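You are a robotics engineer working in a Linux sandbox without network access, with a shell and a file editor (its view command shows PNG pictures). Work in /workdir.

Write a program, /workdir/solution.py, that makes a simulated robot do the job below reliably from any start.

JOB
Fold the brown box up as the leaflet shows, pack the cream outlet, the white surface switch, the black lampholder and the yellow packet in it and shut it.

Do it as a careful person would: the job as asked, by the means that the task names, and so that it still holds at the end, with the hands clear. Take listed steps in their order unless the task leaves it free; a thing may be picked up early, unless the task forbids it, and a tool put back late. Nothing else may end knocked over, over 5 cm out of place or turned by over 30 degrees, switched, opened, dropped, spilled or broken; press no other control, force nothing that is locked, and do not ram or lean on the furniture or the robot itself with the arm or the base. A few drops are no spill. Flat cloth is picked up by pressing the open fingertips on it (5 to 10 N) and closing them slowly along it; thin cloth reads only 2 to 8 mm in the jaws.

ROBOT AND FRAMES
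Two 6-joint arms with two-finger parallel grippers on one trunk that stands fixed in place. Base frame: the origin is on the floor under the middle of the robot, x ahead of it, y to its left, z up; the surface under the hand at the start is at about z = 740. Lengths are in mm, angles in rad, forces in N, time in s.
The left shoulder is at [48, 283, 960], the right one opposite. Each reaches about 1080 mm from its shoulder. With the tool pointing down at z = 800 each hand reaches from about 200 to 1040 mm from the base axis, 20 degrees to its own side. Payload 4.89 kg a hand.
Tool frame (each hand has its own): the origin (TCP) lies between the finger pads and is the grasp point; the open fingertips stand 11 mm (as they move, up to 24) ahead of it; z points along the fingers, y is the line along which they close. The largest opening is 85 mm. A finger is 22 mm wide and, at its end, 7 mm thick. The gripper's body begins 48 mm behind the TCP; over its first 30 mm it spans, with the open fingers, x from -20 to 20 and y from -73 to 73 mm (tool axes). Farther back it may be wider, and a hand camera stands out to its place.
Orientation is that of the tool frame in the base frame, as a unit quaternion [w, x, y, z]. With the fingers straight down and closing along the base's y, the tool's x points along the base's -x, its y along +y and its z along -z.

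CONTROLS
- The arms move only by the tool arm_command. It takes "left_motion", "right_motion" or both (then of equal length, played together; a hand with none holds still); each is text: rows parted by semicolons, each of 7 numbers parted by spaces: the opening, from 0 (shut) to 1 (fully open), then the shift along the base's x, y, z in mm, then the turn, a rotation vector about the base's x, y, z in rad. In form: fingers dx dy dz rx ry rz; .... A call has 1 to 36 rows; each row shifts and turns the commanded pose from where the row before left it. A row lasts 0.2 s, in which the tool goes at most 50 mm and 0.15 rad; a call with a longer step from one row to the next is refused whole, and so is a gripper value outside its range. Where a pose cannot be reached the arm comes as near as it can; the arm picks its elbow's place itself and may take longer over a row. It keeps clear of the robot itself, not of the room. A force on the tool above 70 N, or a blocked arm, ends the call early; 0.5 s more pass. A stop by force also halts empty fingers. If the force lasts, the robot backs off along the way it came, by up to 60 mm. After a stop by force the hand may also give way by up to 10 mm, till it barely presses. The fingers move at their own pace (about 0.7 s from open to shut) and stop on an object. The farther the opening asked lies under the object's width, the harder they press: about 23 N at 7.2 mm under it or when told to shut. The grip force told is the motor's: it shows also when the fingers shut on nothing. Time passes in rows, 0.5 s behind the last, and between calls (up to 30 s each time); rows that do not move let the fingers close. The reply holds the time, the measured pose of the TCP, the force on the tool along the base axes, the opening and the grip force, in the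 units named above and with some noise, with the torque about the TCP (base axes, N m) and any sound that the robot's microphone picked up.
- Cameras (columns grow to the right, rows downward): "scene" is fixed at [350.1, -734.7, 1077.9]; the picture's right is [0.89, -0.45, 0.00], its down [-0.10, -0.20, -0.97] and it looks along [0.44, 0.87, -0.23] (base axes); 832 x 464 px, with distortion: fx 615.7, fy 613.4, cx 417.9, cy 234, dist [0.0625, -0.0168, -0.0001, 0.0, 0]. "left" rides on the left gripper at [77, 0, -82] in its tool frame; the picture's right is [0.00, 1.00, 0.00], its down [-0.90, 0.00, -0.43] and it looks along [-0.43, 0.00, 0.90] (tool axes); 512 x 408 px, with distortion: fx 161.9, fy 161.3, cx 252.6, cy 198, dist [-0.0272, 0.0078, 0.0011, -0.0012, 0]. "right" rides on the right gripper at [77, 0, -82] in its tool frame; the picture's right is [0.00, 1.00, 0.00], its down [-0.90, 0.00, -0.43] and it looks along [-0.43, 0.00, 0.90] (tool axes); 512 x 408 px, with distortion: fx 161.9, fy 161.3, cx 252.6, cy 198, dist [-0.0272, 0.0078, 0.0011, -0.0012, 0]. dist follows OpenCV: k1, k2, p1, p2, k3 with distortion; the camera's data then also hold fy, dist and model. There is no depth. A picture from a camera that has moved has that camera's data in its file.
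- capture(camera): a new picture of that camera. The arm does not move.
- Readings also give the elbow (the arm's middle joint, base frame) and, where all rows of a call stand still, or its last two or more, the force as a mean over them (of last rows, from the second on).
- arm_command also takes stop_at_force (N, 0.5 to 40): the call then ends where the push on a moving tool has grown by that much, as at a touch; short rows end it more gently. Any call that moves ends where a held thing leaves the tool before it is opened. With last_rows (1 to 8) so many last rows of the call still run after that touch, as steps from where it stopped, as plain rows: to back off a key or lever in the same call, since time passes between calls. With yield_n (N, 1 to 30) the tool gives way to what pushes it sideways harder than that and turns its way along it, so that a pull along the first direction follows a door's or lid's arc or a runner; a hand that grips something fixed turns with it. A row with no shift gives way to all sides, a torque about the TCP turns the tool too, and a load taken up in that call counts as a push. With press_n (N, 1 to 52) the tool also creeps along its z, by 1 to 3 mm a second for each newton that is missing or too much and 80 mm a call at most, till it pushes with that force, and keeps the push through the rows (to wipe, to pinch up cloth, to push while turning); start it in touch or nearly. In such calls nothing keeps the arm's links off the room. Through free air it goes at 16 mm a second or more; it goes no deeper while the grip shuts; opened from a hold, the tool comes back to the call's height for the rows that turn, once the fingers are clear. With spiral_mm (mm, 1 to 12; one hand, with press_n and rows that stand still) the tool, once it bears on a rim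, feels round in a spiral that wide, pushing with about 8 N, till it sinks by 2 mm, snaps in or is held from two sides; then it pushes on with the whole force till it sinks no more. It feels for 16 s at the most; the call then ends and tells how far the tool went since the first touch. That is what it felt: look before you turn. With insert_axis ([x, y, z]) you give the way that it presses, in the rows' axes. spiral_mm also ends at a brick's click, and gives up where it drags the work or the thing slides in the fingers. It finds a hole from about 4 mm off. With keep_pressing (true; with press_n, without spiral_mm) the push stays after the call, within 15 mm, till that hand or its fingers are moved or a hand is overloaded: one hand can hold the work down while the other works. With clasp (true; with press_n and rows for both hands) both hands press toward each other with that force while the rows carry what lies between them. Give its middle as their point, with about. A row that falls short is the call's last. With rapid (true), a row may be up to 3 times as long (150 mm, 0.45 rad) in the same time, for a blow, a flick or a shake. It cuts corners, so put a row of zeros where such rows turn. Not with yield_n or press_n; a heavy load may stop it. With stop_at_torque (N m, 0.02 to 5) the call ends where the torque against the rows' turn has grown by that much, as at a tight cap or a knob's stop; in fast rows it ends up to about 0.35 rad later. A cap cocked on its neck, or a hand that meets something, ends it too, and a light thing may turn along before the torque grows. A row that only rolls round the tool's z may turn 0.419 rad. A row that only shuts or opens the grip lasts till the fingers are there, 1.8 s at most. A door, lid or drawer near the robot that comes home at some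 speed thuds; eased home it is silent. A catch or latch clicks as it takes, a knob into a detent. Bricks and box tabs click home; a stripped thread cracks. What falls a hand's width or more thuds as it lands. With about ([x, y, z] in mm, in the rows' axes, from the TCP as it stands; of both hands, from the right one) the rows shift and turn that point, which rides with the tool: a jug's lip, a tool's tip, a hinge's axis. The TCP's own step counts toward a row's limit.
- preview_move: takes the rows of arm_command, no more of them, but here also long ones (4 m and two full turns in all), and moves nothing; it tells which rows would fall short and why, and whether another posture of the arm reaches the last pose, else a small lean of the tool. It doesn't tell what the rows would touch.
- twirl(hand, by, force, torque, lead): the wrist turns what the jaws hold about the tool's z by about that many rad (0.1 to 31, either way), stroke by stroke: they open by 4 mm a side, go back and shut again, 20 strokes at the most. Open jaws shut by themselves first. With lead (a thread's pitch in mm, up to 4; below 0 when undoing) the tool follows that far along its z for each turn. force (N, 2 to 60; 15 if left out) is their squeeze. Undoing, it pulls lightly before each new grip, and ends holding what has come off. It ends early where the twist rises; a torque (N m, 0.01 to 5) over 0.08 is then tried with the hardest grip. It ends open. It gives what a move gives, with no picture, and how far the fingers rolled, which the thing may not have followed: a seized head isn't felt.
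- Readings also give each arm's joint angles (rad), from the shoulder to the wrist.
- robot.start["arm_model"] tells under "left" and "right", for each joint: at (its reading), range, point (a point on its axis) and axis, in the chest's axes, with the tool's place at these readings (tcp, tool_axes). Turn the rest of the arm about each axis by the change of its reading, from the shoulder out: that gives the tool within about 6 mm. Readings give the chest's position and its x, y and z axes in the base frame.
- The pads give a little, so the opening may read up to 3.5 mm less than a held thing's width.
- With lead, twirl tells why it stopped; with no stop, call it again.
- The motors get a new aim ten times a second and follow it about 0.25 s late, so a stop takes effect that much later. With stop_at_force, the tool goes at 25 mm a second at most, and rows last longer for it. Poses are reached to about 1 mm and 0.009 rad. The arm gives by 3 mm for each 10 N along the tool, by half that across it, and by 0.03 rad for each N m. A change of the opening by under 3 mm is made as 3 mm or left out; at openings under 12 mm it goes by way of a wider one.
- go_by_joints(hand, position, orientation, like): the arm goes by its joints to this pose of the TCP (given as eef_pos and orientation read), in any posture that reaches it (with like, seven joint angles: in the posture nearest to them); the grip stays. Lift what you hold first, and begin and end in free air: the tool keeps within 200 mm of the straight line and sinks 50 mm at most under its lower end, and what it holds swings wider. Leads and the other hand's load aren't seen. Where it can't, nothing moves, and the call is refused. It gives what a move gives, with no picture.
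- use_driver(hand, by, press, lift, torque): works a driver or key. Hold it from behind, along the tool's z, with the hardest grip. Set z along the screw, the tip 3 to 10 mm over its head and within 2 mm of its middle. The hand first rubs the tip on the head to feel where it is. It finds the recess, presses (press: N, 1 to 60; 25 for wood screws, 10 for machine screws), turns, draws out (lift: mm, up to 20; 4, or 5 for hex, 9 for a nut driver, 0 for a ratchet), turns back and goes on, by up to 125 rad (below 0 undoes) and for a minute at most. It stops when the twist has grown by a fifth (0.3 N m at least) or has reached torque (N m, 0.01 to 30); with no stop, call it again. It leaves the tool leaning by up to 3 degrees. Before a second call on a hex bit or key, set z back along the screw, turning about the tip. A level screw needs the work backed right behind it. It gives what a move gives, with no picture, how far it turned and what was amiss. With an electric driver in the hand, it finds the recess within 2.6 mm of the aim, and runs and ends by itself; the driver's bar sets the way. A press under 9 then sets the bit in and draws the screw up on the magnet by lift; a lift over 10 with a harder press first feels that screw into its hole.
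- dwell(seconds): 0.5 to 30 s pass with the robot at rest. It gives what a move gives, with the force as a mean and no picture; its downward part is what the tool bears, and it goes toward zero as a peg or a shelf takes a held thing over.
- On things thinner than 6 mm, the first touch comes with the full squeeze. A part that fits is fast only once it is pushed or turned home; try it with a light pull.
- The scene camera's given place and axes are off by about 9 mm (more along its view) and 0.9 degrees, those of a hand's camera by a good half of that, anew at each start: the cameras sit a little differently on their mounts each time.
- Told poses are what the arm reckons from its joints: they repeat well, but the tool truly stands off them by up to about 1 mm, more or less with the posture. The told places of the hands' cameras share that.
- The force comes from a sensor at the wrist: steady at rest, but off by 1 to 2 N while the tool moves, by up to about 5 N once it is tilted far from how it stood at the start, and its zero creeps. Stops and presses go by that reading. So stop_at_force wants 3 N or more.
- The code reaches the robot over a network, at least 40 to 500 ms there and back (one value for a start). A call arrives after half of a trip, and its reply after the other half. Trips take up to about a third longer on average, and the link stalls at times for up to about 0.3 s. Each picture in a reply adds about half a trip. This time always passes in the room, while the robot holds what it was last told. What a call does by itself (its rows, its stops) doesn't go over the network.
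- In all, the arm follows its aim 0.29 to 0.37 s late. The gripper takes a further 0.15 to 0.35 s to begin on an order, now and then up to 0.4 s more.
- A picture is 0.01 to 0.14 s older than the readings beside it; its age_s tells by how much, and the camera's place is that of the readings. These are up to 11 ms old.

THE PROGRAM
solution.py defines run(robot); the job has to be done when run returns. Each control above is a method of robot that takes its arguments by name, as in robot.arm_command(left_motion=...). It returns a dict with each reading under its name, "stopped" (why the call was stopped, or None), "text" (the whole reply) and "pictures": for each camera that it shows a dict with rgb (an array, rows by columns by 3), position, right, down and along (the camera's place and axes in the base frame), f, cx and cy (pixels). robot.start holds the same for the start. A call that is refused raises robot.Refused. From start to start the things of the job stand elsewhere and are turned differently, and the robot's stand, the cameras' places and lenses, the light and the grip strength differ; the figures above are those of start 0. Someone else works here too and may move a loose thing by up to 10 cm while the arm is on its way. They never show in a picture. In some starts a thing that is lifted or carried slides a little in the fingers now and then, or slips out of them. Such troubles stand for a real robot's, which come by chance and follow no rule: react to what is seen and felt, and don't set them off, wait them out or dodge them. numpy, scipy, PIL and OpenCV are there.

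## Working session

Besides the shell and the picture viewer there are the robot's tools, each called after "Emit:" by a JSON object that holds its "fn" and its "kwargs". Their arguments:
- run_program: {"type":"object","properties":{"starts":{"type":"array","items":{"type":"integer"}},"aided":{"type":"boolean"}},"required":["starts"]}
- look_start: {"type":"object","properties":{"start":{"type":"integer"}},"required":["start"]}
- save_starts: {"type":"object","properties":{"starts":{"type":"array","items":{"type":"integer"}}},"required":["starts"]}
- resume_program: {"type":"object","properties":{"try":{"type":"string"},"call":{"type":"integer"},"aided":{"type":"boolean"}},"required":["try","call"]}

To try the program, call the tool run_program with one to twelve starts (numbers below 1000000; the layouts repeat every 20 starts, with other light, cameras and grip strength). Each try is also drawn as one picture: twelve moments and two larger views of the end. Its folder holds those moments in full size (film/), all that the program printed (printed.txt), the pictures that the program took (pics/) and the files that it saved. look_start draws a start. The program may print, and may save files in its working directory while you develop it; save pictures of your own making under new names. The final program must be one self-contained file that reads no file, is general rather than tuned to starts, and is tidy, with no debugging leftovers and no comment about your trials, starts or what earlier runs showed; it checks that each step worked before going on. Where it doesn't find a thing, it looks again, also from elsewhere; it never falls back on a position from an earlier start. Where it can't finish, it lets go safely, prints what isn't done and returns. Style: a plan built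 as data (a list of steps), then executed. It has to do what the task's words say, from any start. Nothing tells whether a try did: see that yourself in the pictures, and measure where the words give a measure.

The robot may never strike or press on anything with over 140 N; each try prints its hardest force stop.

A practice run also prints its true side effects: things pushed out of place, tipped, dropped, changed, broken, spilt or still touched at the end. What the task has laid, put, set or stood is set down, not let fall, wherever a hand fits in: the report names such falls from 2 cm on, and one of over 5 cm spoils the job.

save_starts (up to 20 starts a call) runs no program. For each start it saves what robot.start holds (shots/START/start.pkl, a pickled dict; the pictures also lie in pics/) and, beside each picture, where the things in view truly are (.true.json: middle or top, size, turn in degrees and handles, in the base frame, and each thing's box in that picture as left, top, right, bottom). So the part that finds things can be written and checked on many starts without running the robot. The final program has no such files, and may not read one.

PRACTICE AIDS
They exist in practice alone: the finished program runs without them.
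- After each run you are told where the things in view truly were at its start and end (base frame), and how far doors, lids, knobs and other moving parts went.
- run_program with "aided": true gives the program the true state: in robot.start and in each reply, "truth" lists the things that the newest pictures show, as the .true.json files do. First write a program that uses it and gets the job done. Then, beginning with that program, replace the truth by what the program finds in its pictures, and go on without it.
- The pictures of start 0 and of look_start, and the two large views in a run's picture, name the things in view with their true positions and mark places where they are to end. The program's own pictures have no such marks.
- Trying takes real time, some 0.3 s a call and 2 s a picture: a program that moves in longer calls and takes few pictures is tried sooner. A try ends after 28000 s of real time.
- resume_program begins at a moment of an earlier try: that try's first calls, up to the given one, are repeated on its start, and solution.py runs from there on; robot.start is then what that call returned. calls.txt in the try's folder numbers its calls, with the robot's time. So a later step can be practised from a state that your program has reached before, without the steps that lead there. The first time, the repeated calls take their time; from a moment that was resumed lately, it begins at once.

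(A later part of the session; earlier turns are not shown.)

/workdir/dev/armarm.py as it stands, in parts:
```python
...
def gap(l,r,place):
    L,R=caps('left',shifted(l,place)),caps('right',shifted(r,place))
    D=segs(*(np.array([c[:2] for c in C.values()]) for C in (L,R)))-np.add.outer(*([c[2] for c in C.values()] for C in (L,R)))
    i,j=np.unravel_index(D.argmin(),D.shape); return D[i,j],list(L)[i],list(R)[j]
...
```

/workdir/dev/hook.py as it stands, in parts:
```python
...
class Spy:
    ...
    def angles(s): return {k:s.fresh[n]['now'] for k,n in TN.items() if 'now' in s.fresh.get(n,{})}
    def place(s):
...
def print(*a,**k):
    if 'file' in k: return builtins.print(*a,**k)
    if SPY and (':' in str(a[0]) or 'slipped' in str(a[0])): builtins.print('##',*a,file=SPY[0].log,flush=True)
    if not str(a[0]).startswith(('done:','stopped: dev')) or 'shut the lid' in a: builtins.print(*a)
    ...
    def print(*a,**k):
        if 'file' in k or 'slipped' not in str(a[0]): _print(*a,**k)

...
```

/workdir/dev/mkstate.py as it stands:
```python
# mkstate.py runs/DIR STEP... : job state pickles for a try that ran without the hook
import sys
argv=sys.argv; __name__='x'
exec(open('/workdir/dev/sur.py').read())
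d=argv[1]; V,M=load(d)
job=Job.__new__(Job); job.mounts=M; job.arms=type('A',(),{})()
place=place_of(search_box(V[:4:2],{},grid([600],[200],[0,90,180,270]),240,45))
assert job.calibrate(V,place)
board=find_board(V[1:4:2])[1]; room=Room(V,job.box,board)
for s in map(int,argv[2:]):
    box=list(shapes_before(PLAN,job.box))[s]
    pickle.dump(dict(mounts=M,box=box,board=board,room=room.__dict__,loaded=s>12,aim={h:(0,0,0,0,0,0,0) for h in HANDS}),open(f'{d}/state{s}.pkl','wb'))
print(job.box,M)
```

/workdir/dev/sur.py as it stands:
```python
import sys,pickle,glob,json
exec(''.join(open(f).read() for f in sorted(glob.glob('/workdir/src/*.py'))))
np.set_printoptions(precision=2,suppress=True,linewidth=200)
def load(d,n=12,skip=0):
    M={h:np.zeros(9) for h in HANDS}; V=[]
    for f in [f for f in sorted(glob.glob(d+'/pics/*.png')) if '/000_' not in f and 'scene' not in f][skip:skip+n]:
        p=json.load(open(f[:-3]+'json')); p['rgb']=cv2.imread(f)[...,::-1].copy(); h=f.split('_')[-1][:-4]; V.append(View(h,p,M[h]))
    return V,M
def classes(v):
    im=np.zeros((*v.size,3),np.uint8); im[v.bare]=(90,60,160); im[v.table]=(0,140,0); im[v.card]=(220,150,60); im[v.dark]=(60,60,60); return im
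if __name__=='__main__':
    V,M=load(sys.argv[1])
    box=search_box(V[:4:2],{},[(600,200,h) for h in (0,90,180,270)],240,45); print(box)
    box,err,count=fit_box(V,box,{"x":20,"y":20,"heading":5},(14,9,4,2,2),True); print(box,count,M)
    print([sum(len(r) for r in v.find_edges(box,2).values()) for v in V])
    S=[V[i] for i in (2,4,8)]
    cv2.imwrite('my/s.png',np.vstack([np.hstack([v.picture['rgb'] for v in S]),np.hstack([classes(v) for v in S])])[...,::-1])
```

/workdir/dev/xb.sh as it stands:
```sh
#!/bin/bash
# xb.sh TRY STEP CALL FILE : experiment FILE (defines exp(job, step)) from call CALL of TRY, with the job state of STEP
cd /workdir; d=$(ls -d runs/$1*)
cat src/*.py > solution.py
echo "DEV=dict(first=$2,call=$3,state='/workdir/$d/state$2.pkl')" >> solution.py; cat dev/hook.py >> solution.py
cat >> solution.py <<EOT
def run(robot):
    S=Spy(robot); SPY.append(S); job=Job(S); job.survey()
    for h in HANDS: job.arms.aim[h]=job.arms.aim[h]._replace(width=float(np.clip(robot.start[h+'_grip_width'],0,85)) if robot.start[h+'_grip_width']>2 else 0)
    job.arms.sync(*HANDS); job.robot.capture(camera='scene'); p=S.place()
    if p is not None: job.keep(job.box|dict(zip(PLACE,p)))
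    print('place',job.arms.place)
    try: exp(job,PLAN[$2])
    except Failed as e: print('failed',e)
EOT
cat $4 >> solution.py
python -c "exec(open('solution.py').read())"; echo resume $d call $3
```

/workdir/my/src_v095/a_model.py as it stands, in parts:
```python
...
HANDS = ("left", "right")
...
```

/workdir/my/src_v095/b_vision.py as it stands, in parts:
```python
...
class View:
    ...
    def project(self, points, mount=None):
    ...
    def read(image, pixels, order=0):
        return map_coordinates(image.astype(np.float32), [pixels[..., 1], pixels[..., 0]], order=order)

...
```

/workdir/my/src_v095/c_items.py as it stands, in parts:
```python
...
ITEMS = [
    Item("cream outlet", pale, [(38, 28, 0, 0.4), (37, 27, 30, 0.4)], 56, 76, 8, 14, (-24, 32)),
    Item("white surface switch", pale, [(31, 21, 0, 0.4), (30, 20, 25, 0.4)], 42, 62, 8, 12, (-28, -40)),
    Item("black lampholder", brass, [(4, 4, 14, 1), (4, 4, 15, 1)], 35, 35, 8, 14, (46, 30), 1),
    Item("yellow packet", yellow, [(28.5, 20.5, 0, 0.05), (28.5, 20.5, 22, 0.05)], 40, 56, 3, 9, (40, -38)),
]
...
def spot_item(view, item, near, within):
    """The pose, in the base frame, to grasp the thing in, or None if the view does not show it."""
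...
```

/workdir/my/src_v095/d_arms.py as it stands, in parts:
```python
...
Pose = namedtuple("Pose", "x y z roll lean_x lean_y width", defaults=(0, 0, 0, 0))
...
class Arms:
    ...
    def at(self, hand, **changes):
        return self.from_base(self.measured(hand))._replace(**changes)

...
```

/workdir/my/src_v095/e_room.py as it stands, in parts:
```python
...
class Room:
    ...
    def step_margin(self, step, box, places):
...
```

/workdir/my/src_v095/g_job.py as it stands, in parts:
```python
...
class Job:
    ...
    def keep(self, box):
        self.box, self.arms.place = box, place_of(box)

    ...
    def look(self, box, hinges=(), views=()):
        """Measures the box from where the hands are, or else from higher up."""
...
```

```bash
cd /workdir; ls runs/096_start90562 runs/096_start90562/film; cat runs/096_start90562/printed.txt; ls runs/096_start90562/pics | wc -l;  ls runs/096_start90562/pics | tail -90 | tr '\n' ' '; cat dev/lp.py; cat runs/096_start123403/printed.txt; sed -n 145,222p runs/096_start123403/calls.txt | cut -c1-120
```

```text
runs/096_start90562:
calls.txt
film
film.png
pics
printed.txt
solution.py

runs/096_start90562/film:
00_0s.png
01_49s.png
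02_113s.png
03_184s.png
04_265s.png
05_369s.png
06_530s.png
07_737s.png
08_958s.png
09_1184s.png
10_1397s.png
11_1593s.png
done: raise the right side
done: raise the left side
done: turn in the left ears
done: turn in the right ears
done: raise the front wall
done: roll in the inner wall
done: raise the back wall
done: lay the lid down
done: fold the flap
done: fold the left wing
done: fold the right wing
done: stand the lid up
done: pack the cream outlet
done: pack the white surface switch
the black lampholder has slipped out of the jaws
pack the black lampholder: the black lampholder is not to be seen
pack the black lampholder: the black lampholder is not to be seen
pack the black lampholder: the black lampholder is not to be seen
pack the black lampholder: the black lampholder is not to be seen
pack the black lampholder: the black lampholder is not to be seen
stopped: 5 attempts to pack the black lampholder have failed
not done: pack the black lampholder, pack the yellow packet, shut the lid
336
638_right.json 638_right.png 640_right.json 640_right.png 641_left.json 641_left.png 642_right.json 642_right.png 643_right.json 643_right.png 647_right.json 647_right.png 649_right.json 649_right.png 651_right.json 651_right.png 653_right.json 653_right.png 655_right.json 655_right.png 657_right.json 657_right.png 659_right.json 659_right.png 660_left.json 660_left.png 661_right.json 661_right.png 662_right.json 662_right.png 666_right.json 666_right.png 668_right.json 668_right.png 670_right.json 670_right.png 672_right.json 672_right.png 674_right.json 674_right.png 676_right.json 676_right.png 678_right.json 678_right.png 679_left.json 679_left.png 680_right.json 680_right.png 681_right.json 681_right.png 685_right.json 685_right.png 687_right.json 687_right.png 690_right.json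 690_right.png 692_right.json 692_right.png 694_right.json 694_right.png 696_right.json 696_right.png 698_right.json 698_right.png 699_left.json 699_left.png 700_right.json 700_right.png 701_right.json 701_right.png 705_right.json 705_right.png 707_right.json 707_right.png 709_right.json 709_right.png 711_right.json 711_right.png 713_right.json 713_right.png 715_right.json 715_right.png 717_right.json 717_right.png 718_left.json 718_left.png 719_right.json 719_right.png 720_right.json 720_right.png import json,glob,cv2,numpy as np
exec(''.join(open(f).read() for f in sorted(glob.glob('/workdir/src/*.py'))))
def load(d,n,hand='right',mount=None):
    p=json.load(open(f'{d}/pics/{n:03d}_{hand}.json')); p['rgb']=cv2.imread(f'{d}/pics/{n:03d}_{hand}.png')[...,::-1].copy()
    return View(hand,p,np.zeros(9) if mount is None else mount)
done: raise the right side
done: raise the left side
done: turn in the left ears
turn in the right ears: stopped in row 4 (left hand): the force on the tool passed its limit at 70 N (the readings are from after the stop); the commanded pose is now the measured one
turn in the right ears: a hand does not get to its place
done: turn in the right ears
done: raise the front wall
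done: roll in the inner wall
done: raise the back wall
done: lay the lid down
done: fold the flap
done: fold the left wing
done: fold the right wing
done: stand the lid up
done: pack the cream outlet
done: pack the white surface switch
done: pack the black lampholder
done: pack the yellow packet
done: shut the lid
145 374.7 s capture
146 375.0 s capture
147 376.6 s arm_command
148 376.8 s capture
149 377.1 s capture
150 390.2 s arm_command
151 391.7 s arm_command
152 393.2 s arm_command
153 396.3 s arm_command
154 398.7 s arm_command
155 400.8 s arm_command
156 403.6 s arm_command
157 403.8 s capture
158 404.1 s capture
159 406.5 s arm_command
160 409.8 s arm_command
161 411.7 s arm_command
162 416.9 s arm_command
163 421.0 s arm_command
164 423.1 s arm_command
165 426.8 s arm_command
166 429.1 s arm_command
167 432.4 s arm_command
168 434.3 s arm_command
169 439.4 s arm_command
170 443.5 s arm_command
171 445.6 s arm_command
172 447.2 s arm_command
173 448.8 s arm_command
174 450.3 s arm_command
175 453.4 s arm_command
176 455.1 s arm_command
177 456.6 s arm_command
178 460.3 s arm_command
179 460.5 s capture
180 460.8 s capture
181 462.5 s arm_command
182 462.6 s capture
183 462.9 s capture
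184 478.0 s arm_command
185 479.5 s arm_command
186 481.0 s arm_command
187 484.1 s arm_command
188 486.4 s arm_command
189 488.4 s arm_command
190 490.4 s arm_command
191 490.6 s capture
192 490.9 s capture
193 493.3 s arm_command
194 496.6 s arm_command
195 498.5 s arm_command
196 504.4 s arm_command
197 507.3 s arm_command
198 509.3 s arm_command
199 511.4 s arm_command
200 515.1 s arm_command
201 517.4 s arm_command
202 520.7 s arm_command
203 522.6 s arm_command
204 527.9 s arm_command
205 532.0 s arm_command
206 534.0 s arm_command
207 537.7 s arm_command
208 541.6 s arm_command
209 543.9 s arm_command
210 545.2 s arm_command
211 546.5 s arm_command
212 548.0 s arm_command
213 549.3 s arm_command
214 553.0 s arm_command
215 554.4 s arm_command
216 555.5 s arm_command
217 557.0 s arm_command
218 560.7 s arm_command
219 560.9 s capture
220 561.2 s capture
221 562.8 s arm_command
222 563.0 s capture
```

```bash
cd /workdir; python dev/mkstate.py runs/096_start123403 3; cat dev/armarm.py; cat > dev/e_x.py <<'EOT'
def exp(job,step):
    job.box=job.box|{'left side':81,'right side':81}
    job.keep(job.look(job.box))
    print('margin',job.room.step_margin(step,job.box,job.arms.place))
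    try: step.action(job,step)
    except Failed as e: print('failed',e)
    for h in HANDS: print(h,job.arms.reading[h+'_joint angles'],job.arms.reading[h+'_elbow'],job.arms.reading[h+'_eef_pos'],job.arms.reading[h+'_ft_force'])
    job.robot.capture(camera='scene')
EOT
dev/xb.sh 096_start123403 3 149 dev/e_x.py
```

```text
{'x': np.float64(682.7125767925926), 'y': np.float64(255.38363719447253), 'heading': np.float64(-16.248161124013457)} {'left': array([ 7.03,  3.  ,  9.31,  0.21,  0.59, -0.25,  0.08,  0.03, -0.09]), 'right': array([-0.31, -1.41,  5.14, -0.27,  0.23, -0.18, -0.18, -0.02,  0.06])}
import sys,pickle,glob,re
exec(''.join(open(f).read() for f in sorted(glob.glob('/workdir/src/*.py'))))
np.set_printoptions(precision=0,suppress=True,linewidth=220)
def caps(hand,pose):
    s=SIDE[hand]; A=tool_axes(pose); T=tcp(pose); W3=T-A[:,2]*242; B=np.array([*ARM_BASE[hand],960.])
    d=W3[:2]-B[:2]; a=np.arctan2(d[1],d[0])+s*np.arcsin(127/np.linalg.norm(d)); u=np.array([np.cos(a),np.sin(a),0]); n=s*np.array([np.sin(a),-np.cos(a),0])
    ax=np.cross(n,A[:,2]); ax/=np.linalg.norm(ax); ax*=np.sign(ax@u+1e-6) if abs(A[2,2])>.2 else np.sign(np.cross(n,[0,0,-1])@u)
    W2=W3-100*ax; W1=W2-127*n; r,h=(W1-B)@u,W1[2]-960; L=min(np.hypot(r,h),816)
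    e=np.arctan2(h,r)+np.arccos((425**2+L*L-392**2)/(2*425*L)); E=B+425*(np.cos(e)*u+[0,0,np.sin(e)])
    w=pose.width/2
    return {'upper':(B+138*n,E+138*n,50),'elbow':(E+20*n,E+140*n,55),'fore':(E,W1,38),'w1':(W1-20*n,W1+120*n,40),'w2':(W2-20*ax,W3,40),'w3':(W3-20*A[:,2],W3+100*A[:,2],40),
      'body':(T-A[:,2]*130,T-A[:,2]*95,40),'cam':(T+A@(77,-8,-90),T+A@(77,8,-90),24),'link':(T+A@(0,-30-w*.55,-55),T+A@(0,30+w*.55,-55),19),'f1':(T+A@(0,w+8,-30),T+A@(0,w,12),11),'f2':(T+A@(0,-w-8,-30),T+A@(0,-w,12),11)}
def segs(P,Q):
    a,b,c,d=P[:,None,0],P[:,None,1],Q[None,:,0],Q[None,:,1]; u=b-a; v=d-c; t=np.full((len(P),len(Q),1),.5)
    for _ in range(12):
        s=np.clip(((c+t*v-a)*u).sum(-1,keepdims=True)/(u*u).sum(-1,keepdims=True),0,1); t=np.clip(((a+s*u-c)*v).sum(-1,keepdims=True)/(v*v).sum(-1,keepdims=True),0,1)
    return np.linalg.norm(a+s*u-c-t*v,axis=-1)
def gap(l,r,place):
    L,R=caps('left',shifted(l,place)),caps('right',shifted(r,place))
    D=segs(*(np.array([c[:2] for c in C.values()]) for C in (L,R)))-np.add.outer(*([c[2] for c in C.values()] for C in (L,R)))
    i,j=np.unravel_index(D.argmin(),D.shape); return D[i,j],list(L)[i],list(R)[j]
def parse(d):
    cur={}; place=np.zeros(3); step=-1
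    for line in open(d+'/trace.txt'):
        m=re.match(r'\[(\d+)\]',line)
        new=None
        if m: step=int(m[1]); new=place_of(pickle.load(open(f'{d}/state{step}.pkl','rb'))['box'])
        m=re.match(r' +\d+ at \[(.*?)\]',line)
        if m: new=np.array(m[1].split(),float)
        if new is not None: place=new
        ms=re.findall(r' ([lr])\((\S+),(\S+),(\S+) r(\S+) l(\S+),(\S+) w(\S+)\)',line)
        for h,*v in ms: cur[h]=shifted(Pose(*map(float,v)),place)
        if ms and len(cur)==2:
            inv=(*lay(-place[:2],(0,0,-place[2])),-place[2])
            yield step,int(line.split()[0]),place,shifted(cur['l'],inv),shifted(cur['r'],inv)
if __name__=='__main__':
    for d in sorted(f for t in sys.argv[1:] for f in glob.glob(f'runs/{t}*')):
        met={int(m) for m in re.findall(r'(\d+)> .*meet the other',open(d+'/trace.txt').read())}; best={}; o=''
        for step,n,place,l,r in parse(d):
            g=gap(l,r,place)
            if n in met: o+=f' MET{n}:{g[0]:.0f}{g[1]}/{g[2]}'
            if g[0]<best.get(step,(999,))[0]: best[step]=(*g,n)
        print(d[5:],' '.join(f'{k}:{g[0]:.0f}{g[1]}/{g[2]}' for k,g in best.items() if g[0]<30),o[:300])
resume runs/096_start123403 call 149
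```

Emit:
{"fn": "resume_program", "kwargs": {"try": "096_start123403", "call": 149, "aided": true}}

```text
start 123403: the program ran to its end; ended at 452 s after 32 calls; force stops 0; side effects: set box is still touched; picture: runs/098_start123403/film.png
truly, at the start (base frame, mm): brown box middle [683.0, 256.0, 741.0], turned -106.0 degrees; cream outlet middle [698.0, -27.0, 765.0], turned -21.0 degrees; brown box inside top [684.0, 255.0, 743.0], turned -106.0 degrees; white surface switch middle [784.0, -59.0, 763.0], turned -21.0 degrees; black lampholder middle [660.0, -125.0, 766.0], turned -21.0 degrees; yellow packet middle [746.0, -157.0, 761.0], turned -21.0 degrees; brown box right front ear middle [547.0, 174.0, 741.0], turned to -0.0 degrees (shut 90.0, open 0.0); brown box front wall middle [581.0, 285.0, 741.0], turned to -0.0 degrees (shut 90.0, open 0.0); brown box wall top middle [554.0, 293.0, 741.0], turned to -0.0 degrees (shut 90.0, open 0.0); brown box right side middle [650.0, 144.0, 741.0], turned to 0.0 degrees (shut 90.0, open 0.0); brown box inner wall middle [528.0, 301.0, 741.0], turned to -0.0 degrees (shut 90.0, open 0.0); white face plate middle [790.0, -495.0, 757.0], turned -90.0 degrees; brown box left front ear middle [612.0, 397.0, 741.0], turned to -0.0 degrees (shut 90.0, open 0.0); brown box right back ear middle [751.0, 114.0, 741.0], turned to 0.0 degrees (shut 90.0, open 0.0); brown box back wall middle [785.0, 226.0, 741.0], turned to -0.0 degrees (shut 90.0, open 0.0); brown box left side middle [715.0, 367.0, 741.0], turned to 0.0 degrees (shut 90.0, open 0.0)
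truly, at the end (base frame, mm): brown box middle [624.0, 262.0, 741.0], turned -101.0 degrees; cream outlet middle [698.0, -27.0, 765.0], turned -21.0 degrees; brown box inside top [626.0, 262.0, 743.0], turned -101.0 degrees; white surface switch middle [784.0, -59.0, 763.0], turned -21.0 degrees; black lampholder middle [660.0, -125.0, 766.0], turned -21.0 degrees; yellow packet middle [746.0, -157.0, 761.0], turned -21.0 degrees; brown box left side middle [642.0, 356.0, 766.0], turned to 80.0 degrees (shut 90.0, open 0.0); brown box right side middle [606.0, 167.0, 766.0], turned to 78.6 degrees (shut 90.0, open 0.0); brown box left front ear middle [559.0, 343.0, 771.0], turned to 88.2 degrees (shut 90.0, open 0.0); brown box left back ear middle [714.0, 315.0, 770.0], turned to 88.8 degrees (shut 90.0, open 0.0); brown box right back ear middle [688.0, 179.0, 771.0], turned to 89.2 degrees (shut 90.0, open 0.0); brown box right front ear middle [534.0, 210.0, 771.0], turned to 88.7 degrees (shut 90.0, open 0.0); brown box front wall middle [520.0, 282.0, 742.0], turned to 0.0 degrees (shut 90.0, open 0.0); brown box back wall middle [729.0, 242.0, 741.0], turned to 0.0 degrees (shut 90.0, open 0.0); brown box wall top middle [492.0, 287.0, 742.0], turned to -0.0 degrees (shut 90.0, open 0.0); brown box inner wall middle [465.0, 292.0, 742.0], turned to -0.0 degrees (shut 90.0, open 0.0)
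truly, parts that move: brown box right front ear turns from 90 (shut) to 0 (open) degrees: -0 at the start, -0 to 156.3 on the way, 88.7 at the end; brown box front wall turns from 90 (shut) to 0 (open) degrees: -0 at the start, -0 to -0 on the way, 0 at the end; brown box wall top turns from 90 (shut) to 0 (open) degrees: -0 at the start, -0 to -0 on the way, -0 at the end; brown box right side turns from 90 (shut) to 0 (open) degrees: 0 at the start, 0 to 132 on the way, 78.6 at the end; brown box inner wall turns from 90 (shut) to 0 (open) degrees: -0 at the start, -0 to -0 on the way, -0 at the end; brown box left front ear turns from 90 (shut) to 0 (open) degrees: -0 at the start, -0.2 to 155.9 on the way, 88.2 at the end; brown box right back ear turns from 90 (shut) to 0 (open) degrees: 0 at the start, 0 to 157.1 on the way, 89.2 at the end; brown box back wall turns from 90 (shut) to 0 (open) degrees: -0 at the start, -0 to -0 on the way, 0 at the end
place [623. 262. -11.]
margin 19.33916156766726
left [-0.054, 0.578, 0.0, 1.92, 2.503, 1.569, -1.815] [292.1, 425.9, 1315.8] [634.4, 316.7, 761.1] [-2.8, -0.1, 25.7]
right [0.628, 0.873, 0.0, 1.213, 2.086, 1.571, -0.756] [319.3, -223.0, 1233.0] [600.6, 139.0, 798.7] [-0.3, 0.7, 0.5]
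```

```bash
cd /workdir; cat runs/098_start123403/trace.txt | cut -c1-170; sed -n 150,185p runs/098_start123403/calls.txt | tr '\n' ';'
```

```text
  153 at [623.5 262.7 -10.7] moved [0.5 0.7 0.3] err [0.5 0.7 0.3]  c0.000 0s
154 384s  l(-1,121,130.3 r-90 l-0,0 w60) f[1,0,0] r(0,-135,129.7 r0 l0,-12 w40) f[0,1,2] Ls80 Rs78 Lf88 Lb89 
155 385s  l(1,54,130.3 r-90 l-0,0 w60) f[1,1,-1]  
156 387s  l(-0,55,64.9 r-90 l-0,-0 w60) f[0,0,0]  
157 390s stop_at_force l(0,55,13.5 r-90 l0,0 w60) f[0,0,0]  
158 392s stop_at_force l(0,55,3.3 r-90 l-0,0 w60) f[1,0,0]  STOP
159 394s press_n insert_axis keep_pressing l(0,55,2.6 r-90 l-0,-0 w61) f[-2,-1,24]  
160 396s  [l26] r(-136,-135,130.6 r0 l-0,-12 w40) f[1,1,1]  
  162 at [623.6 261.7 -10.9] moved [ 0.1 -1.  -0.2] err [ 0.5 -0.3  0.1]  c0.000 0s
163 399s  [l26] r(-135,-138,69.8 r-0 l0,-12 w22) f[1,1,2]  
164 402s stop_at_force [l26] r(-135,-137,11.0 r-0 l0,-12 w22) f[1,1,2]  
165 404s  [l26] r(-135,-128,10.8 r-0 l-0,-12 w50) f[0,0,2] Rf7 
166 410s  [l26] r(-56,-84,9.4 r0 l-0,-0 w50) f[-1,1,1] Rf137 
167 414s  [l26] r(-56,-84,8.6 r0 l-0,0 w18) f[0,0,1] Rs88 Rf156 
168 416s  [l26] r(-56,-84,9.4 r0 l-0,0 w50) f[0,0,2] Rs79 Rf137 
169 419s  [l26] r(-75,-83,89.7 r0 l-0,0 w50) f[0,0,1] Rs72 Rf89 
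170 422s  [l26] r(135,-137,69.8 r-0 l0,-12 w22) f[1,1,2]  
171 425s stop_at_force [l26] r(136,-137,11.6 r-0 l0,-12 w22) f[1,1,2]  
172 427s  [l26] r(135,-128,12.1 r-0 l0,-12 w50) f[0,0,2] Rs76 Rb8 
173 432s  [l26] r(56,-85,10.3 r-0 l0,-0 w50) f[1,1,1] Rs78 Rb137 
174 436s  [l26] r(56,-85,9.6 r-0 l0,-0 w18) f[1,0,1] Rs87 Rb157 
175 438s  [l26] r(56,-85,9.8 r-0 l0,-0 w50) f[0,0,1] Rs79 Rb137 
176 442s  [l26] r(75,-85,91.3 r-0 l0,-0 w50) f[0,0,0] Rs72 Rb89 
177 447s  [l26] r(1,-125,89.3 r90 l-0,-0 w0) f[0,1,2]  
178 448s  [l26] r(0,-125,34.9 r90 l0,0 w0) f[0,0,2]  
179 450s  [l26] r(0,-102,34.5 r90 l-0,0 w0) f[0,-3,2] Rs92 
180 452s  [l26] r(1,-125,34.7 r90 l0,0 w0) f[0,1,0] Rs79 
150 377.4 s capture;151 377.7 s capture;152 378.1 s capture;153 378.4 s capture;154 383.6 s arm_command;155 385.1 s arm_command;156 386.6 s arm_command;157 389.7 s arm_command;158 392.1 s arm_command;159 394.1 s arm_command;160 396.2 s arm_command;161 396.4 s capture;162 396.7 s capture;163 399.0 s arm_command;164 402.3 s arm_command;165 404.2 s arm_command;166 409.5 s arm_command;167 413.6 s arm_command;168 415.7 s arm_command;169 419.4 s arm_command;170 421.7 s arm_command;171 425.0 s arm_command;172 426.9 s arm_command;173 432.2 s arm_command;174 436.2 s arm_command;175 438.3 s arm_command;176 442.0 s arm_command;177 446.9 s arm_command;178 448.3 s arm_command;179 450.4 s arm_command;180 452.1 s arm_command;181 452.3 s capture;
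```

```bash
cd /workdir; cat > dev/e_x.py <<'EOT'
def exp(job,step):
    r=job.robot.start
    print(r['text'][:1500])
    for h in HANDS: print(h,np.round(job.arms.at(h),1))
    for c in ('left','right','scene'):
        job.robot.capture(camera=c); print(job.robot.angles(), job.robot.place())
EOT
dev/xb.sh 096_start123403 3 172 dev/e_x.py
```

```text
resume runs/096_start123403 call 172
```

Emit:
{"fn": "resume_program", "kwargs": {"try": "096_start123403", "call": 172, "aided": true}}

```text
start 123403: the program ran to its end; ended at 449 s after 5 calls; force stops 1, the hardest at 70 N; side effects: set box is still touched; set box right back ear is still touched; picture: runs/099_start123403/film.png
truly, at the start (base frame, mm): brown box middle [683.0, 256.0, 741.0], turned -106.0 degrees; cream outlet middle [698.0, -27.0, 765.0], turned -21.0 degrees; brown box inside top [684.0, 255.0, 743.0], turned -106.0 degrees; white surface switch middle [784.0, -59.0, 763.0], turned -21.0 degrees; black lampholder middle [660.0, -125.0, 766.0], turned -21.0 degrees; yellow packet middle [746.0, -157.0, 761.0], turned -21.0 degrees; brown box right front ear middle [547.0, 174.0, 741.0], turned to -0.0 degrees (shut 90.0, open 0.0); brown box front wall middle [581.0, 285.0, 741.0], turned to -0.0 degrees (shut 90.0, open 0.0); brown box wall top middle [554.0, 293.0, 741.0], turned to -0.0 degrees (shut 90.0, open 0.0); brown box right side middle [650.0, 144.0, 741.0], turned to 0.0 degrees (shut 90.0, open 0.0); brown box inner wall middle [528.0, 301.0, 741.0], turned to -0.0 degrees (shut 90.0, open 0.0); white face plate middle [790.0, -495.0, 757.0], turned -90.0 degrees; brown box left front ear middle [612.0, 397.0, 741.0], turned to -0.0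 degrees (shut 90.0, open 0.0); brown box right back ear middle [751.0, 114.0, 741.0], turned to 0.0 degrees (shut 90.0, open 0.0); brown box back wall middle [785.0, 226.0, 741.0], turned to -0.0 degrees (shut 90.0, open 0.0); brown box left side middle [715.0, 367.0, 741.0], turned to 0.0 degrees (shut 90.0, open 0.0)
truly, at the end (base frame, mm): brown box middle [624.0, 262.0, 741.0], turned -101.0 degrees; cream outlet middle [698.0, -27.0, 765.0], turned -21.0 degrees; brown box inside top [626.0, 262.0, 743.0], turned -101.0 degrees; white surface switch middle [784.0, -59.0, 763.0], turned -21.0 degrees; black lampholder middle [660.0, -125.0, 766.0], turned -21.0 degrees; yellow packet middle [746.0, -157.0, 761.0], turned -21.0 degrees; brown box right back ear middle [667.0, 171.0, 771.0], turned to 133.2 degrees (shut 90.0, open 0.0); brown box left side middle [642.0, 356.0, 766.0], turned to 80.0 degrees (shut 90.0, open 0.0); brown box right side middle [605.0, 164.0, 765.0], turned to 69.9 degrees (shut 90.0, open 0.0); brown box left back ear middle [714.0, 315.0, 770.0], turned to 88.8 degrees (shut 90.0, open 0.0); brown box left front ear middle [559.0, 343.0, 771.0], turned to 88.2 degrees (shut 90.0, open 0.0); brown box back wall middle [728.0, 242.0, 742.0], turned to 0.0 degrees (shut 90.0, open 0.0); brown box front wall middle [519.0, 282.0, 742.0], turned to 0.0 degrees (shut 90.0, open 0.0); brown box right front ear middle [533.0, 206.0, 775.0], turned to 88.8 degrees (shut 90.0, open 0.0); brown box wall top middle [492.0, 287.0, 742.0], turned to -0.0 degrees (shut 90.0, open 0.0); brown box right lid wing middle [811.0, 119.0, 742.0], turned to 0.0 degrees (shut 90.0, open 0.0)
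truly, parts that move: brown box right front ear turns from 90 (shut) to 0 (open) degrees: -0 at the start, -0 to 156.6 on the way, 88.8 at the end; brown box front wall turns from 90 (shut) to 0 (open) degrees: -0 at the start, -0 to -0 on the way, 0 at the end; brown box wall top turns from 90 (shut) to 0 (open) degrees: -0 at the start, -0 to -0 on the way, -0 at the end; brown box right side turns from 90 (shut) to 0 (open) degrees: 0 at the start, 0 to 88.1 on the way, 69.9 at the end; brown box inner wall turns from 90 (shut) to 0 (open) degrees: -0 at the start, -0 to -0 on the way, -0 at the end; brown box left front ear turns from 90 (shut) to 0 (open) degrees: -0 at the start, -0 to 88.3 on the way, 88.2 at the end; brown box right back ear turns from 90 (shut) to 0 (open) degrees: 0 at the start, 0 to 156.5 on the way, 133.2 at the end; brown box back wall turns from 90 (shut) to 0 (open) degrees: -0 at the start, -0 to -0 on the way, 0 at the end
place [624. 262. -11.]
time_s: 447.2
left_eef_pos: [635.0, 316.2, 761.9]
left_orientation: [-0.001, 0.77, 0.638, -0.001]
left_ft_force: [0.6, 0.8, 3.1]
left_torque: [-0.1, 0.13, 0.03]
left_grip_width: 59.2
left_grasp_force: 1.9
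left_joint angles: [-0.052, 0.576, 0.0, 1.915, 2.491, 1.573, -1.812]
left_elbow: [292.0, 424.8, 1316.0]
right_eef_pos: [664.9, 167.2, 778.6]
right_orientation: [0.0, 0.098, 0.995, -0.002]
right_ft_force: [0.4, 0.4, 1.9]
right_torque: [-0.02, 0.0, 0.0]
right_grip_width: 50.4
right_grasp_force: 0.4
right_joint angles: [0.613, 1.058, 0.0, 0.899, 1.953, 1.574, 0.808]
right_elbow: [359.1, -201.0, 1167.9]
right joints allow a turn about the tool's z of: [2.094, -3.84]
chest position: [0.0, -0.1, 960.1]
chest axes: [[1.0, 0.0, 0.0001], [0.0, 1.0, 0.0001], [-0.0001, -0.0001, 1.0]]
stops so far: 1, the hardest at 70 N
stopped in row 4 (left hand): the force on the tool passed its limit at 70 N (the readings are from after the stop); the commanded pose is now the measured one
left [  0.4  55.3   3.1 -89.7   0.2   0.   59.2]
right [ 58.2 -85.4  17.8  -0.3  -0.    0.2  50.4]
{'front wall': 0.0, 'wall top': -0.0, 'left side': 80.0, 'right side': 69.9, 'left front ear': 88.2, 'right front ear': 88.8, 'left back ear': 88.8, 'right back ear': 133.2, 'back wall': 0.0, 'right wing': 0.0} [624. 262. -11.]
{'front wall': 0.0, 'wall top': -0.0, 'left side': 80.0, 'right side': 69.9, 'left front ear': 88.2, 'right front ear': 88.8, 'left back ear': 88.8, 'right back ear': 133.2, 'back wall': 0.0, 'right wing': 0.0} [624. 262. -11.]
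{'front wall': 0.0, 'wall top': -0.0, 'left side': 80.0, 'right side': 69.9, 'left front ear': 88.2, 'right front ear': 88.8, 'left back ear': 88.8, 'right back ear': 133.2, 'back wall': 0.0, 'right wing': 0.0} [624. 262. -11.]
```

```bash
cd /workdir; cat > /tmp/g.py <<'EOT'
__name__='x'
exec(open('/workdir/dev/armarm.py').read())
for z,x in ((9,56),(18,58),(33,62),(60,68),(90,75)):
    print(z,gap(Pose(0,55,3,-90,0,0,60),Pose(x,-85,z,0,0,0,50),np.array([624,262,-11.])))
EOT
python /tmp/g.py; grep -l "passed its limit" runs/*/trace.txt runs/*/printed.txt; for d in runs/067_start314 runs/069_start330; do grep -B6 -A3 "passed its limit" $d/trace.txt | head -12 | cut -c1-170; grep " at \[" $d/trace.txt | sed -n 6,9p | cut -c1-60; done; ls runs/099_start123403/pics runs/099_start123403/film
```

```text
9 (np.float64(56.798567305986936), 'body', 'link')
18 (np.float64(55.658069476167), 'body', 'link')
33 (np.float64(55.7537104954438), 'body', 'link')
60 (np.float64(58.84762407448021), 'body', 'link')
90 (np.float64(63.0207461868678), 'w3', 'link')
runs/067_start314/trace.txt
runs/069_start330/trace.txt
runs/099_start123403/trace.txt
runs/026_start0/printed.txt
runs/033_start0/printed.txt
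runs/039_start0/printed.txt
runs/046_start16/printed.txt
runs/047_start16/printed.txt
runs/048_start16/printed.txt
runs/050_start16/printed.txt
runs/067_start314/printed.txt
runs/069_start330/printed.txt
runs/089_start516/printed.txt
runs/096_start123403/printed.txt
runs/099_start123403/printed.txt
153 338s  r(135,-128,11.2 r0 l0,-12 w50) f[-1,-1,1] Rs76 Rb8 
154 344s  r(55,-85,9.8 r-0 l0,0 w50) f[1,0,1] Rs80 Rb138 
155 345s  r(55,-85,8.7 r-0 l0,0 w19) f[0,-1,-1] Rs87 Rb159 STOP
156 348s  r(56,-84,9.1 r-0 l0,0 w19) f[-1,-1,1]  
157 350s  r(56,-85,9.0 r-0 l0,0 w50) f[-1,0,0] Rs79 Rb139 
158 351s  r(59,-84,19.1 r-0 l0,0 w50) f[1,0,0] Rs71 Rb133 STOP
## turn in the right ears: stopped in row 3 (left hand): the force on the tool passed its limit at 70 N (the readings are from after the stop); the commanded pose is now 
159 352s  r(59,-85,129.7 r-0 l0,0 w50) f[-1,0,0] Rb90 
160 354s  r(59,-120,129.7 r-0 l0,-0 w50) f[0,0,0]  
161 355s  r(60,-119,130.6 r-0 l0,0 w0) f[-1,-1,1]  
  133 at [463.  135.  -12.4] moved [ 1.5  1.7 -0.2] err [ 0.
  143 at [463.7 134.  -12.5] moved [ 0.7 -1.1 -0.1] err [ 0.
  169 at [464.8 133.9 -12.2] moved [ 1.1 -0.1  0.3] err [ 0.
  181 at [494.6 157.7  -9.7] moved [-0.2 -6.2 -2.9] err [-0.
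152 365s stop_at_force [l25] r(134,-137,10.7 r-0 l-1,-13 w22) f[-1,0,0]  
153 367s  [l25] r(135,-128,11.6 r-0 l-2,-13 w50) f[0,-1,0] Rs74 Rb9 
154 372s  [l24] r(55,-85,9.2 r-0 l-0,0 w50) f[1,0,0] Rs80 Rb138 
155 376s  [l24] r(56,-85,9.3 r-0 l-0,0 w19) f[0,-1,0] Rs87 Rb157 
156 378s  [l25] r(55,-85,9.0 r-0 l-0,0 w51) f[0,0,0] Rs78 Rb137 
157 379s  r(60,-85,24.8 r-1 l-1,-0 w50) f[1,0,0] Rs71 Rb130 STOP
## turn in the right ears: stopped in row 3 (left hand): the force on the tool passed its limit at 70 N (the readings are from after the stop); the commanded pose is now 
158 381s  r(59,-85,129.4 r-0 l-3,-2 w50) f[0,0,0] Rb89 
159 382s  r(60,-120,129.4 r-0 l-1,-1 w50) f[0,0,0]  
160 384s  r(60,-120,130.2 r-0 l0,-0 w0) f[0,0,0]  
  133 at [680.9 211.1   2.7] moved [ 0.5  1.  -0.1] err [ 0.
  143 at [681.7 210.6   2.5] moved [ 0.8 -0.5 -0.2] err [ 0.
  168 at [681.7 211.2   2.7] moved [0.  0.6 0.1] err [ 0.1  
  177 at [682.7 210.1   2.5] moved [ 1.  -1.1 -0.2] err [ 0.
runs/099_start123403/film:
00_377s.png
01_399s.png
02_399s.png
03_421s.png
04_444s.png
05_444s.png
06_447s.png
07_447s.png
08_448s.png
09_449s.png
10_449s.png
11_449s.png

runs/099_start123403/pics:
212_scene.json
212_scene.png
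213_scene.json
213_scene.png
214_left.json
214_left.png
215_right.json
215_right.png
216_scene.json
216_scene.png
```

```bash
cd /workdir; sed -n 598,645p runs/096_start90562/calls.txt | tr '\n' ';'; ls runs/096_start90562/pics | grep png | tail -70 | head -30 | tr '\n' ' '; python dev/mkstate.py runs/096_start90562 14; python - <<'EOT'
import json
for n in range(600,644):
    try: p=json.load(open(f'/workdir/runs/096_start90562/pics/{n}_right.json')); print(n,p['position'])
    except Exception: pass
EOT
grep -o '"name": "black lampholder"[^}]*}' -r shots/0/pics/*.true.json | head -2; python -c "
import json;d=json.load(open('/workdir/shots/0/pics/000_right.true.json'));print([t for t in (d if isinstance(d,list) else d['things']) if 'lamp' in t['name']])"
```

```text
598 1504.9 s capture;599 1508.6 s arm_command;600 1508.9 s capture;601 1511.0 s arm_command;602 1511.3 s capture;603 1511.9 s capture;604 1512.5 s capture;605 1513.6 s capture;606 1516.3 s arm_command;607 1517.7 s arm_command;608 1519.8 s arm_command;609 1520.1 s capture;610 1522.2 s arm_command;611 1522.6 s capture;612 1524.6 s arm_command;613 1525.0 s capture;614 1527.0 s arm_command;615 1527.4 s capture;616 1529.5 s arm_command;617 1529.8 s capture;618 1533.5 s arm_command;619 1533.9 s capture;620 1535.9 s arm_command;621 1536.3 s capture;622 1536.9 s capture;623 1537.4 s capture;624 1538.7 s capture;625 1541.4 s arm_command;626 1542.8 s arm_command;627 1544.9 s arm_command;628 1545.2 s capture;629 1547.3 s arm_command;630 1547.7 s capture;631 1549.7 s arm_command;632 1550.1 s capture;633 1552.1 s arm_command;634 1552.5 s capture;635 1554.5 s arm_command;636 1554.9 s capture;637 1558.6 s arm_command;638 1559.0 s capture;639 1561.0 s arm_command;640 1561.4 s capture;641 1562.0 s capture;642 1562.5 s capture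;643 1563.7 s capture;644 1566.3 s arm_command;645 1567.8 s arm_command;561_right.png 566_right.png 569_right.png 575_left.png 576_right.png 584_right.png 585_left.png 586_right.png 587_right.png 591_right.png 594_right.png 600_left.png 601_right.png 608_right.png 609_left.png 610_right.png 611_right.png 615_right.png 617_right.png 620_right.png 627_right.png 630_right.png 632_right.png 634_right.png 636_right.png 638_right.png 640_right.png 641_left.png 642_right.png 643_right.png {'x': np.float64(622.5614249817058), 'y': np.float64(174.09737651025893), 'heading': np.float64(3.8835728426829266)} {'left': array([-2.77,  3.06,  2.61, -0.11, -0.02, -0.22, -0.12, -0.07,  0.17]), 'right': array([-0.75,  2.79,  4.48, -0.85, -0.28, -0.15, -0.26,  0.06, -0.17])}
601 [445.1, 121.3, 927.2]
608 [445.8, 122.1, 913.2]
610 [445.8, 122.1, 913.3]
611 [445.8, 122.1, 913.3]
615 [568.7, -170.3, 983.1]
617 [568.7, -59.7, 984.3]
620 [510.9, -105.4, 913.8]
627 [569.7, -170.2, 983.2]
630 [569.3, -60.3, 984.6]
632 [469.2, -110.5, 983.8]
634 [469.1, -230.4, 983.7]
636 [569.7, -280.5, 983.8]
638 [474.6, 158.5, 983.9]
640 [523.2, 190.3, 913.6]
642 [523.2, 190.2, 913.6]
643 [523.2, 190.2, 913.6]
shots/0/pics/000_left.true.json:"name": "black lampholder", "centre": [625.0, -35.0, 766.0], "size": [48.0, 48.0, 33.0], "yaw": -90.0, "tilt": 0, "foot_top_z": [750.0, 783.0], "box": [136, 191, 159, 211]}
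shots/0/pics/000_right.true.json:"name": "black lampholder", "centre": [625.0, -35.0, 766.0], "size": [48.0, 48.0, 33.0], "yaw": -90.0, "tilt": 0, "foot_top_z": [750.0, 783.0], "box": [338, 118, 368, 144]}
[{'name': 'black lampholder', 'centre': [625.0, -35.0, 766.0], 'size': [48.0, 48.0, 33.0], 'yaw': -90.0, 'tilt': 0, 'foot_top_z': [750.0, 783.0], 'box': [338, 118, 368, 144]}]
```

```bash
cd /workdir; python - <<'EOT'
import cv2,numpy as np
d='runs/096_start90562/pics/'
ims=[cv2.resize(cv2.imread(f'{d}{n}_right.png')[40:340,100:400],None,fx=2,fy=2,interpolation=cv2.INTER_CUBIC) for n in (617,620,627,630,632,638)]
cv2.imwrite('my/a.png',np.vstack([np.hstack(ims[:3]),np.hstack(ims[3:])]))
EOT
sed -n 570,597p runs/096_start90562/calls.txt | tr '\n' ';'
```

```text
570 1469.8 s arm_command;571 1470.1 s capture;572 1472.2 s arm_command;573 1472.5 s capture;574 1474.6 s arm_command;575 1475.0 s capture;576 1477.0 s arm_command;577 1477.4 s capture;578 1479.5 s arm_command;579 1479.9 s capture;580 1483.5 s arm_command;581 1483.9 s capture;582 1486.0 s arm_command;583 1486.3 s capture;584 1486.9 s capture;585 1487.5 s capture;586 1488.7 s capture;587 1491.3 s arm_command;588 1492.8 s arm_command;589 1494.8 s arm_command;590 1495.2 s capture;591 1497.2 s arm_command;592 1497.6 s capture;593 1499.7 s arm_command;594 1500.0 s capture;595 1502.1 s arm_command;596 1502.5 s capture;597 1504.5 s arm_command;
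```

View /workdir/my/a.png

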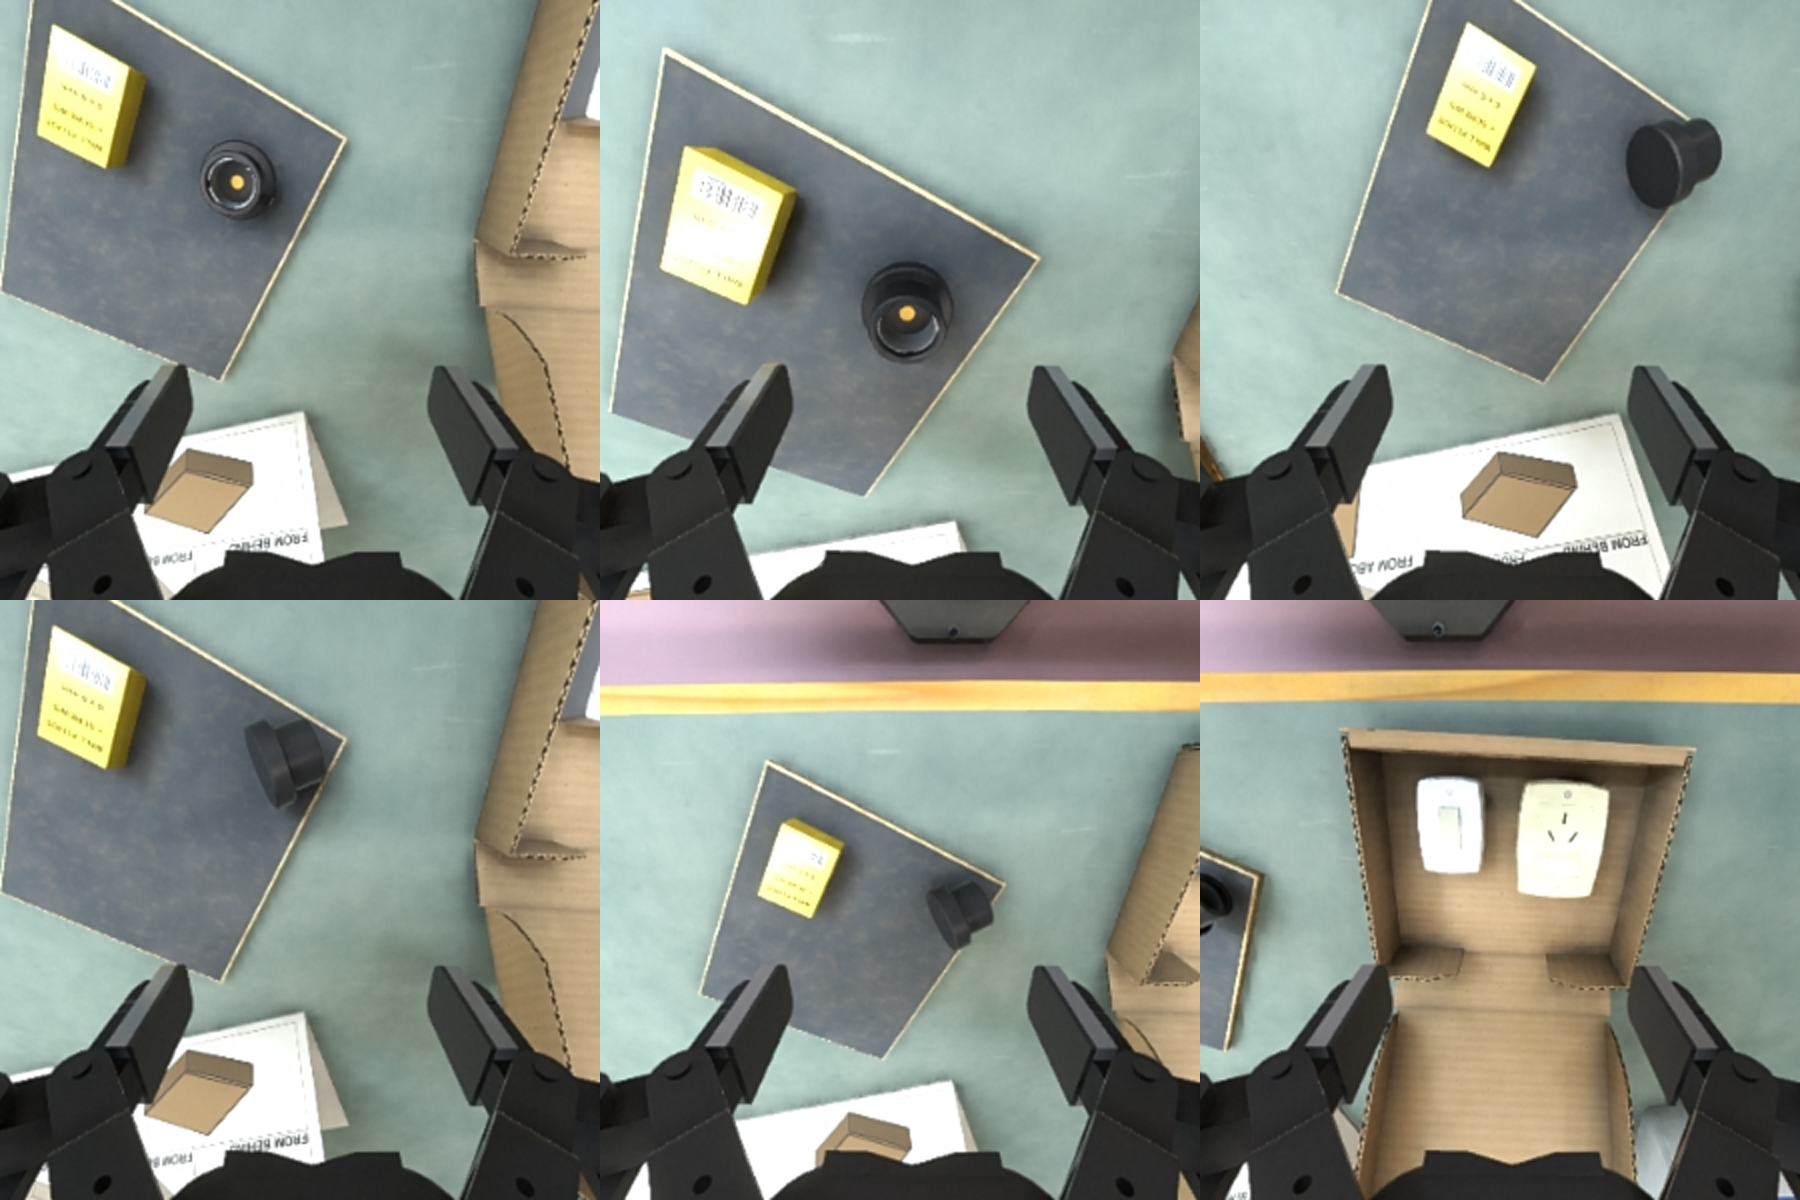

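```bash
cd /workdir
cat > /tmp/m.py <<'EOT'
exec(open('/workdir/dev/lp.py').read())
import os
ims=[]
for d in sorted(glob.glob('runs/09[56]_start*')):
    fs=sorted(glob.glob(d+'/pics/*_right.json')); got=None
    for f in fs:
        p=json.load(open(f)); n=int(os.path.basename(f).split('_')[0])
        if n>450 and abs(p['position'][2]-984)<4:
            v=load(d,n); g=spot_item(v,ITEMS[2],v.eye[:2]+(60,0),200)
            if g: got=(v,g); break
    if not got: continue
    v,g=got; u=v.project(np.array([g.x,g.y,765.])).astype(int)
    im=cv2.copyMakeBorder(v.picture['rgb'],60,60,60,60,0)[u[1]:u[1]+120,u[0]:u[0]+120]
    ims.append(cv2.resize(im[...,::-1],None,fx=2,fy=2,interpolation=cv2.INTER_CUBIC))
while len(ims)%6: ims.append(ims[0]*0)
cv2.imwrite('my/a.png',np.vstack([np.hstack(ims[i:i+6]) for i in range(0,len(ims),6)]))
EOT
python /tmp/m.py
```

```text
(no output)
```

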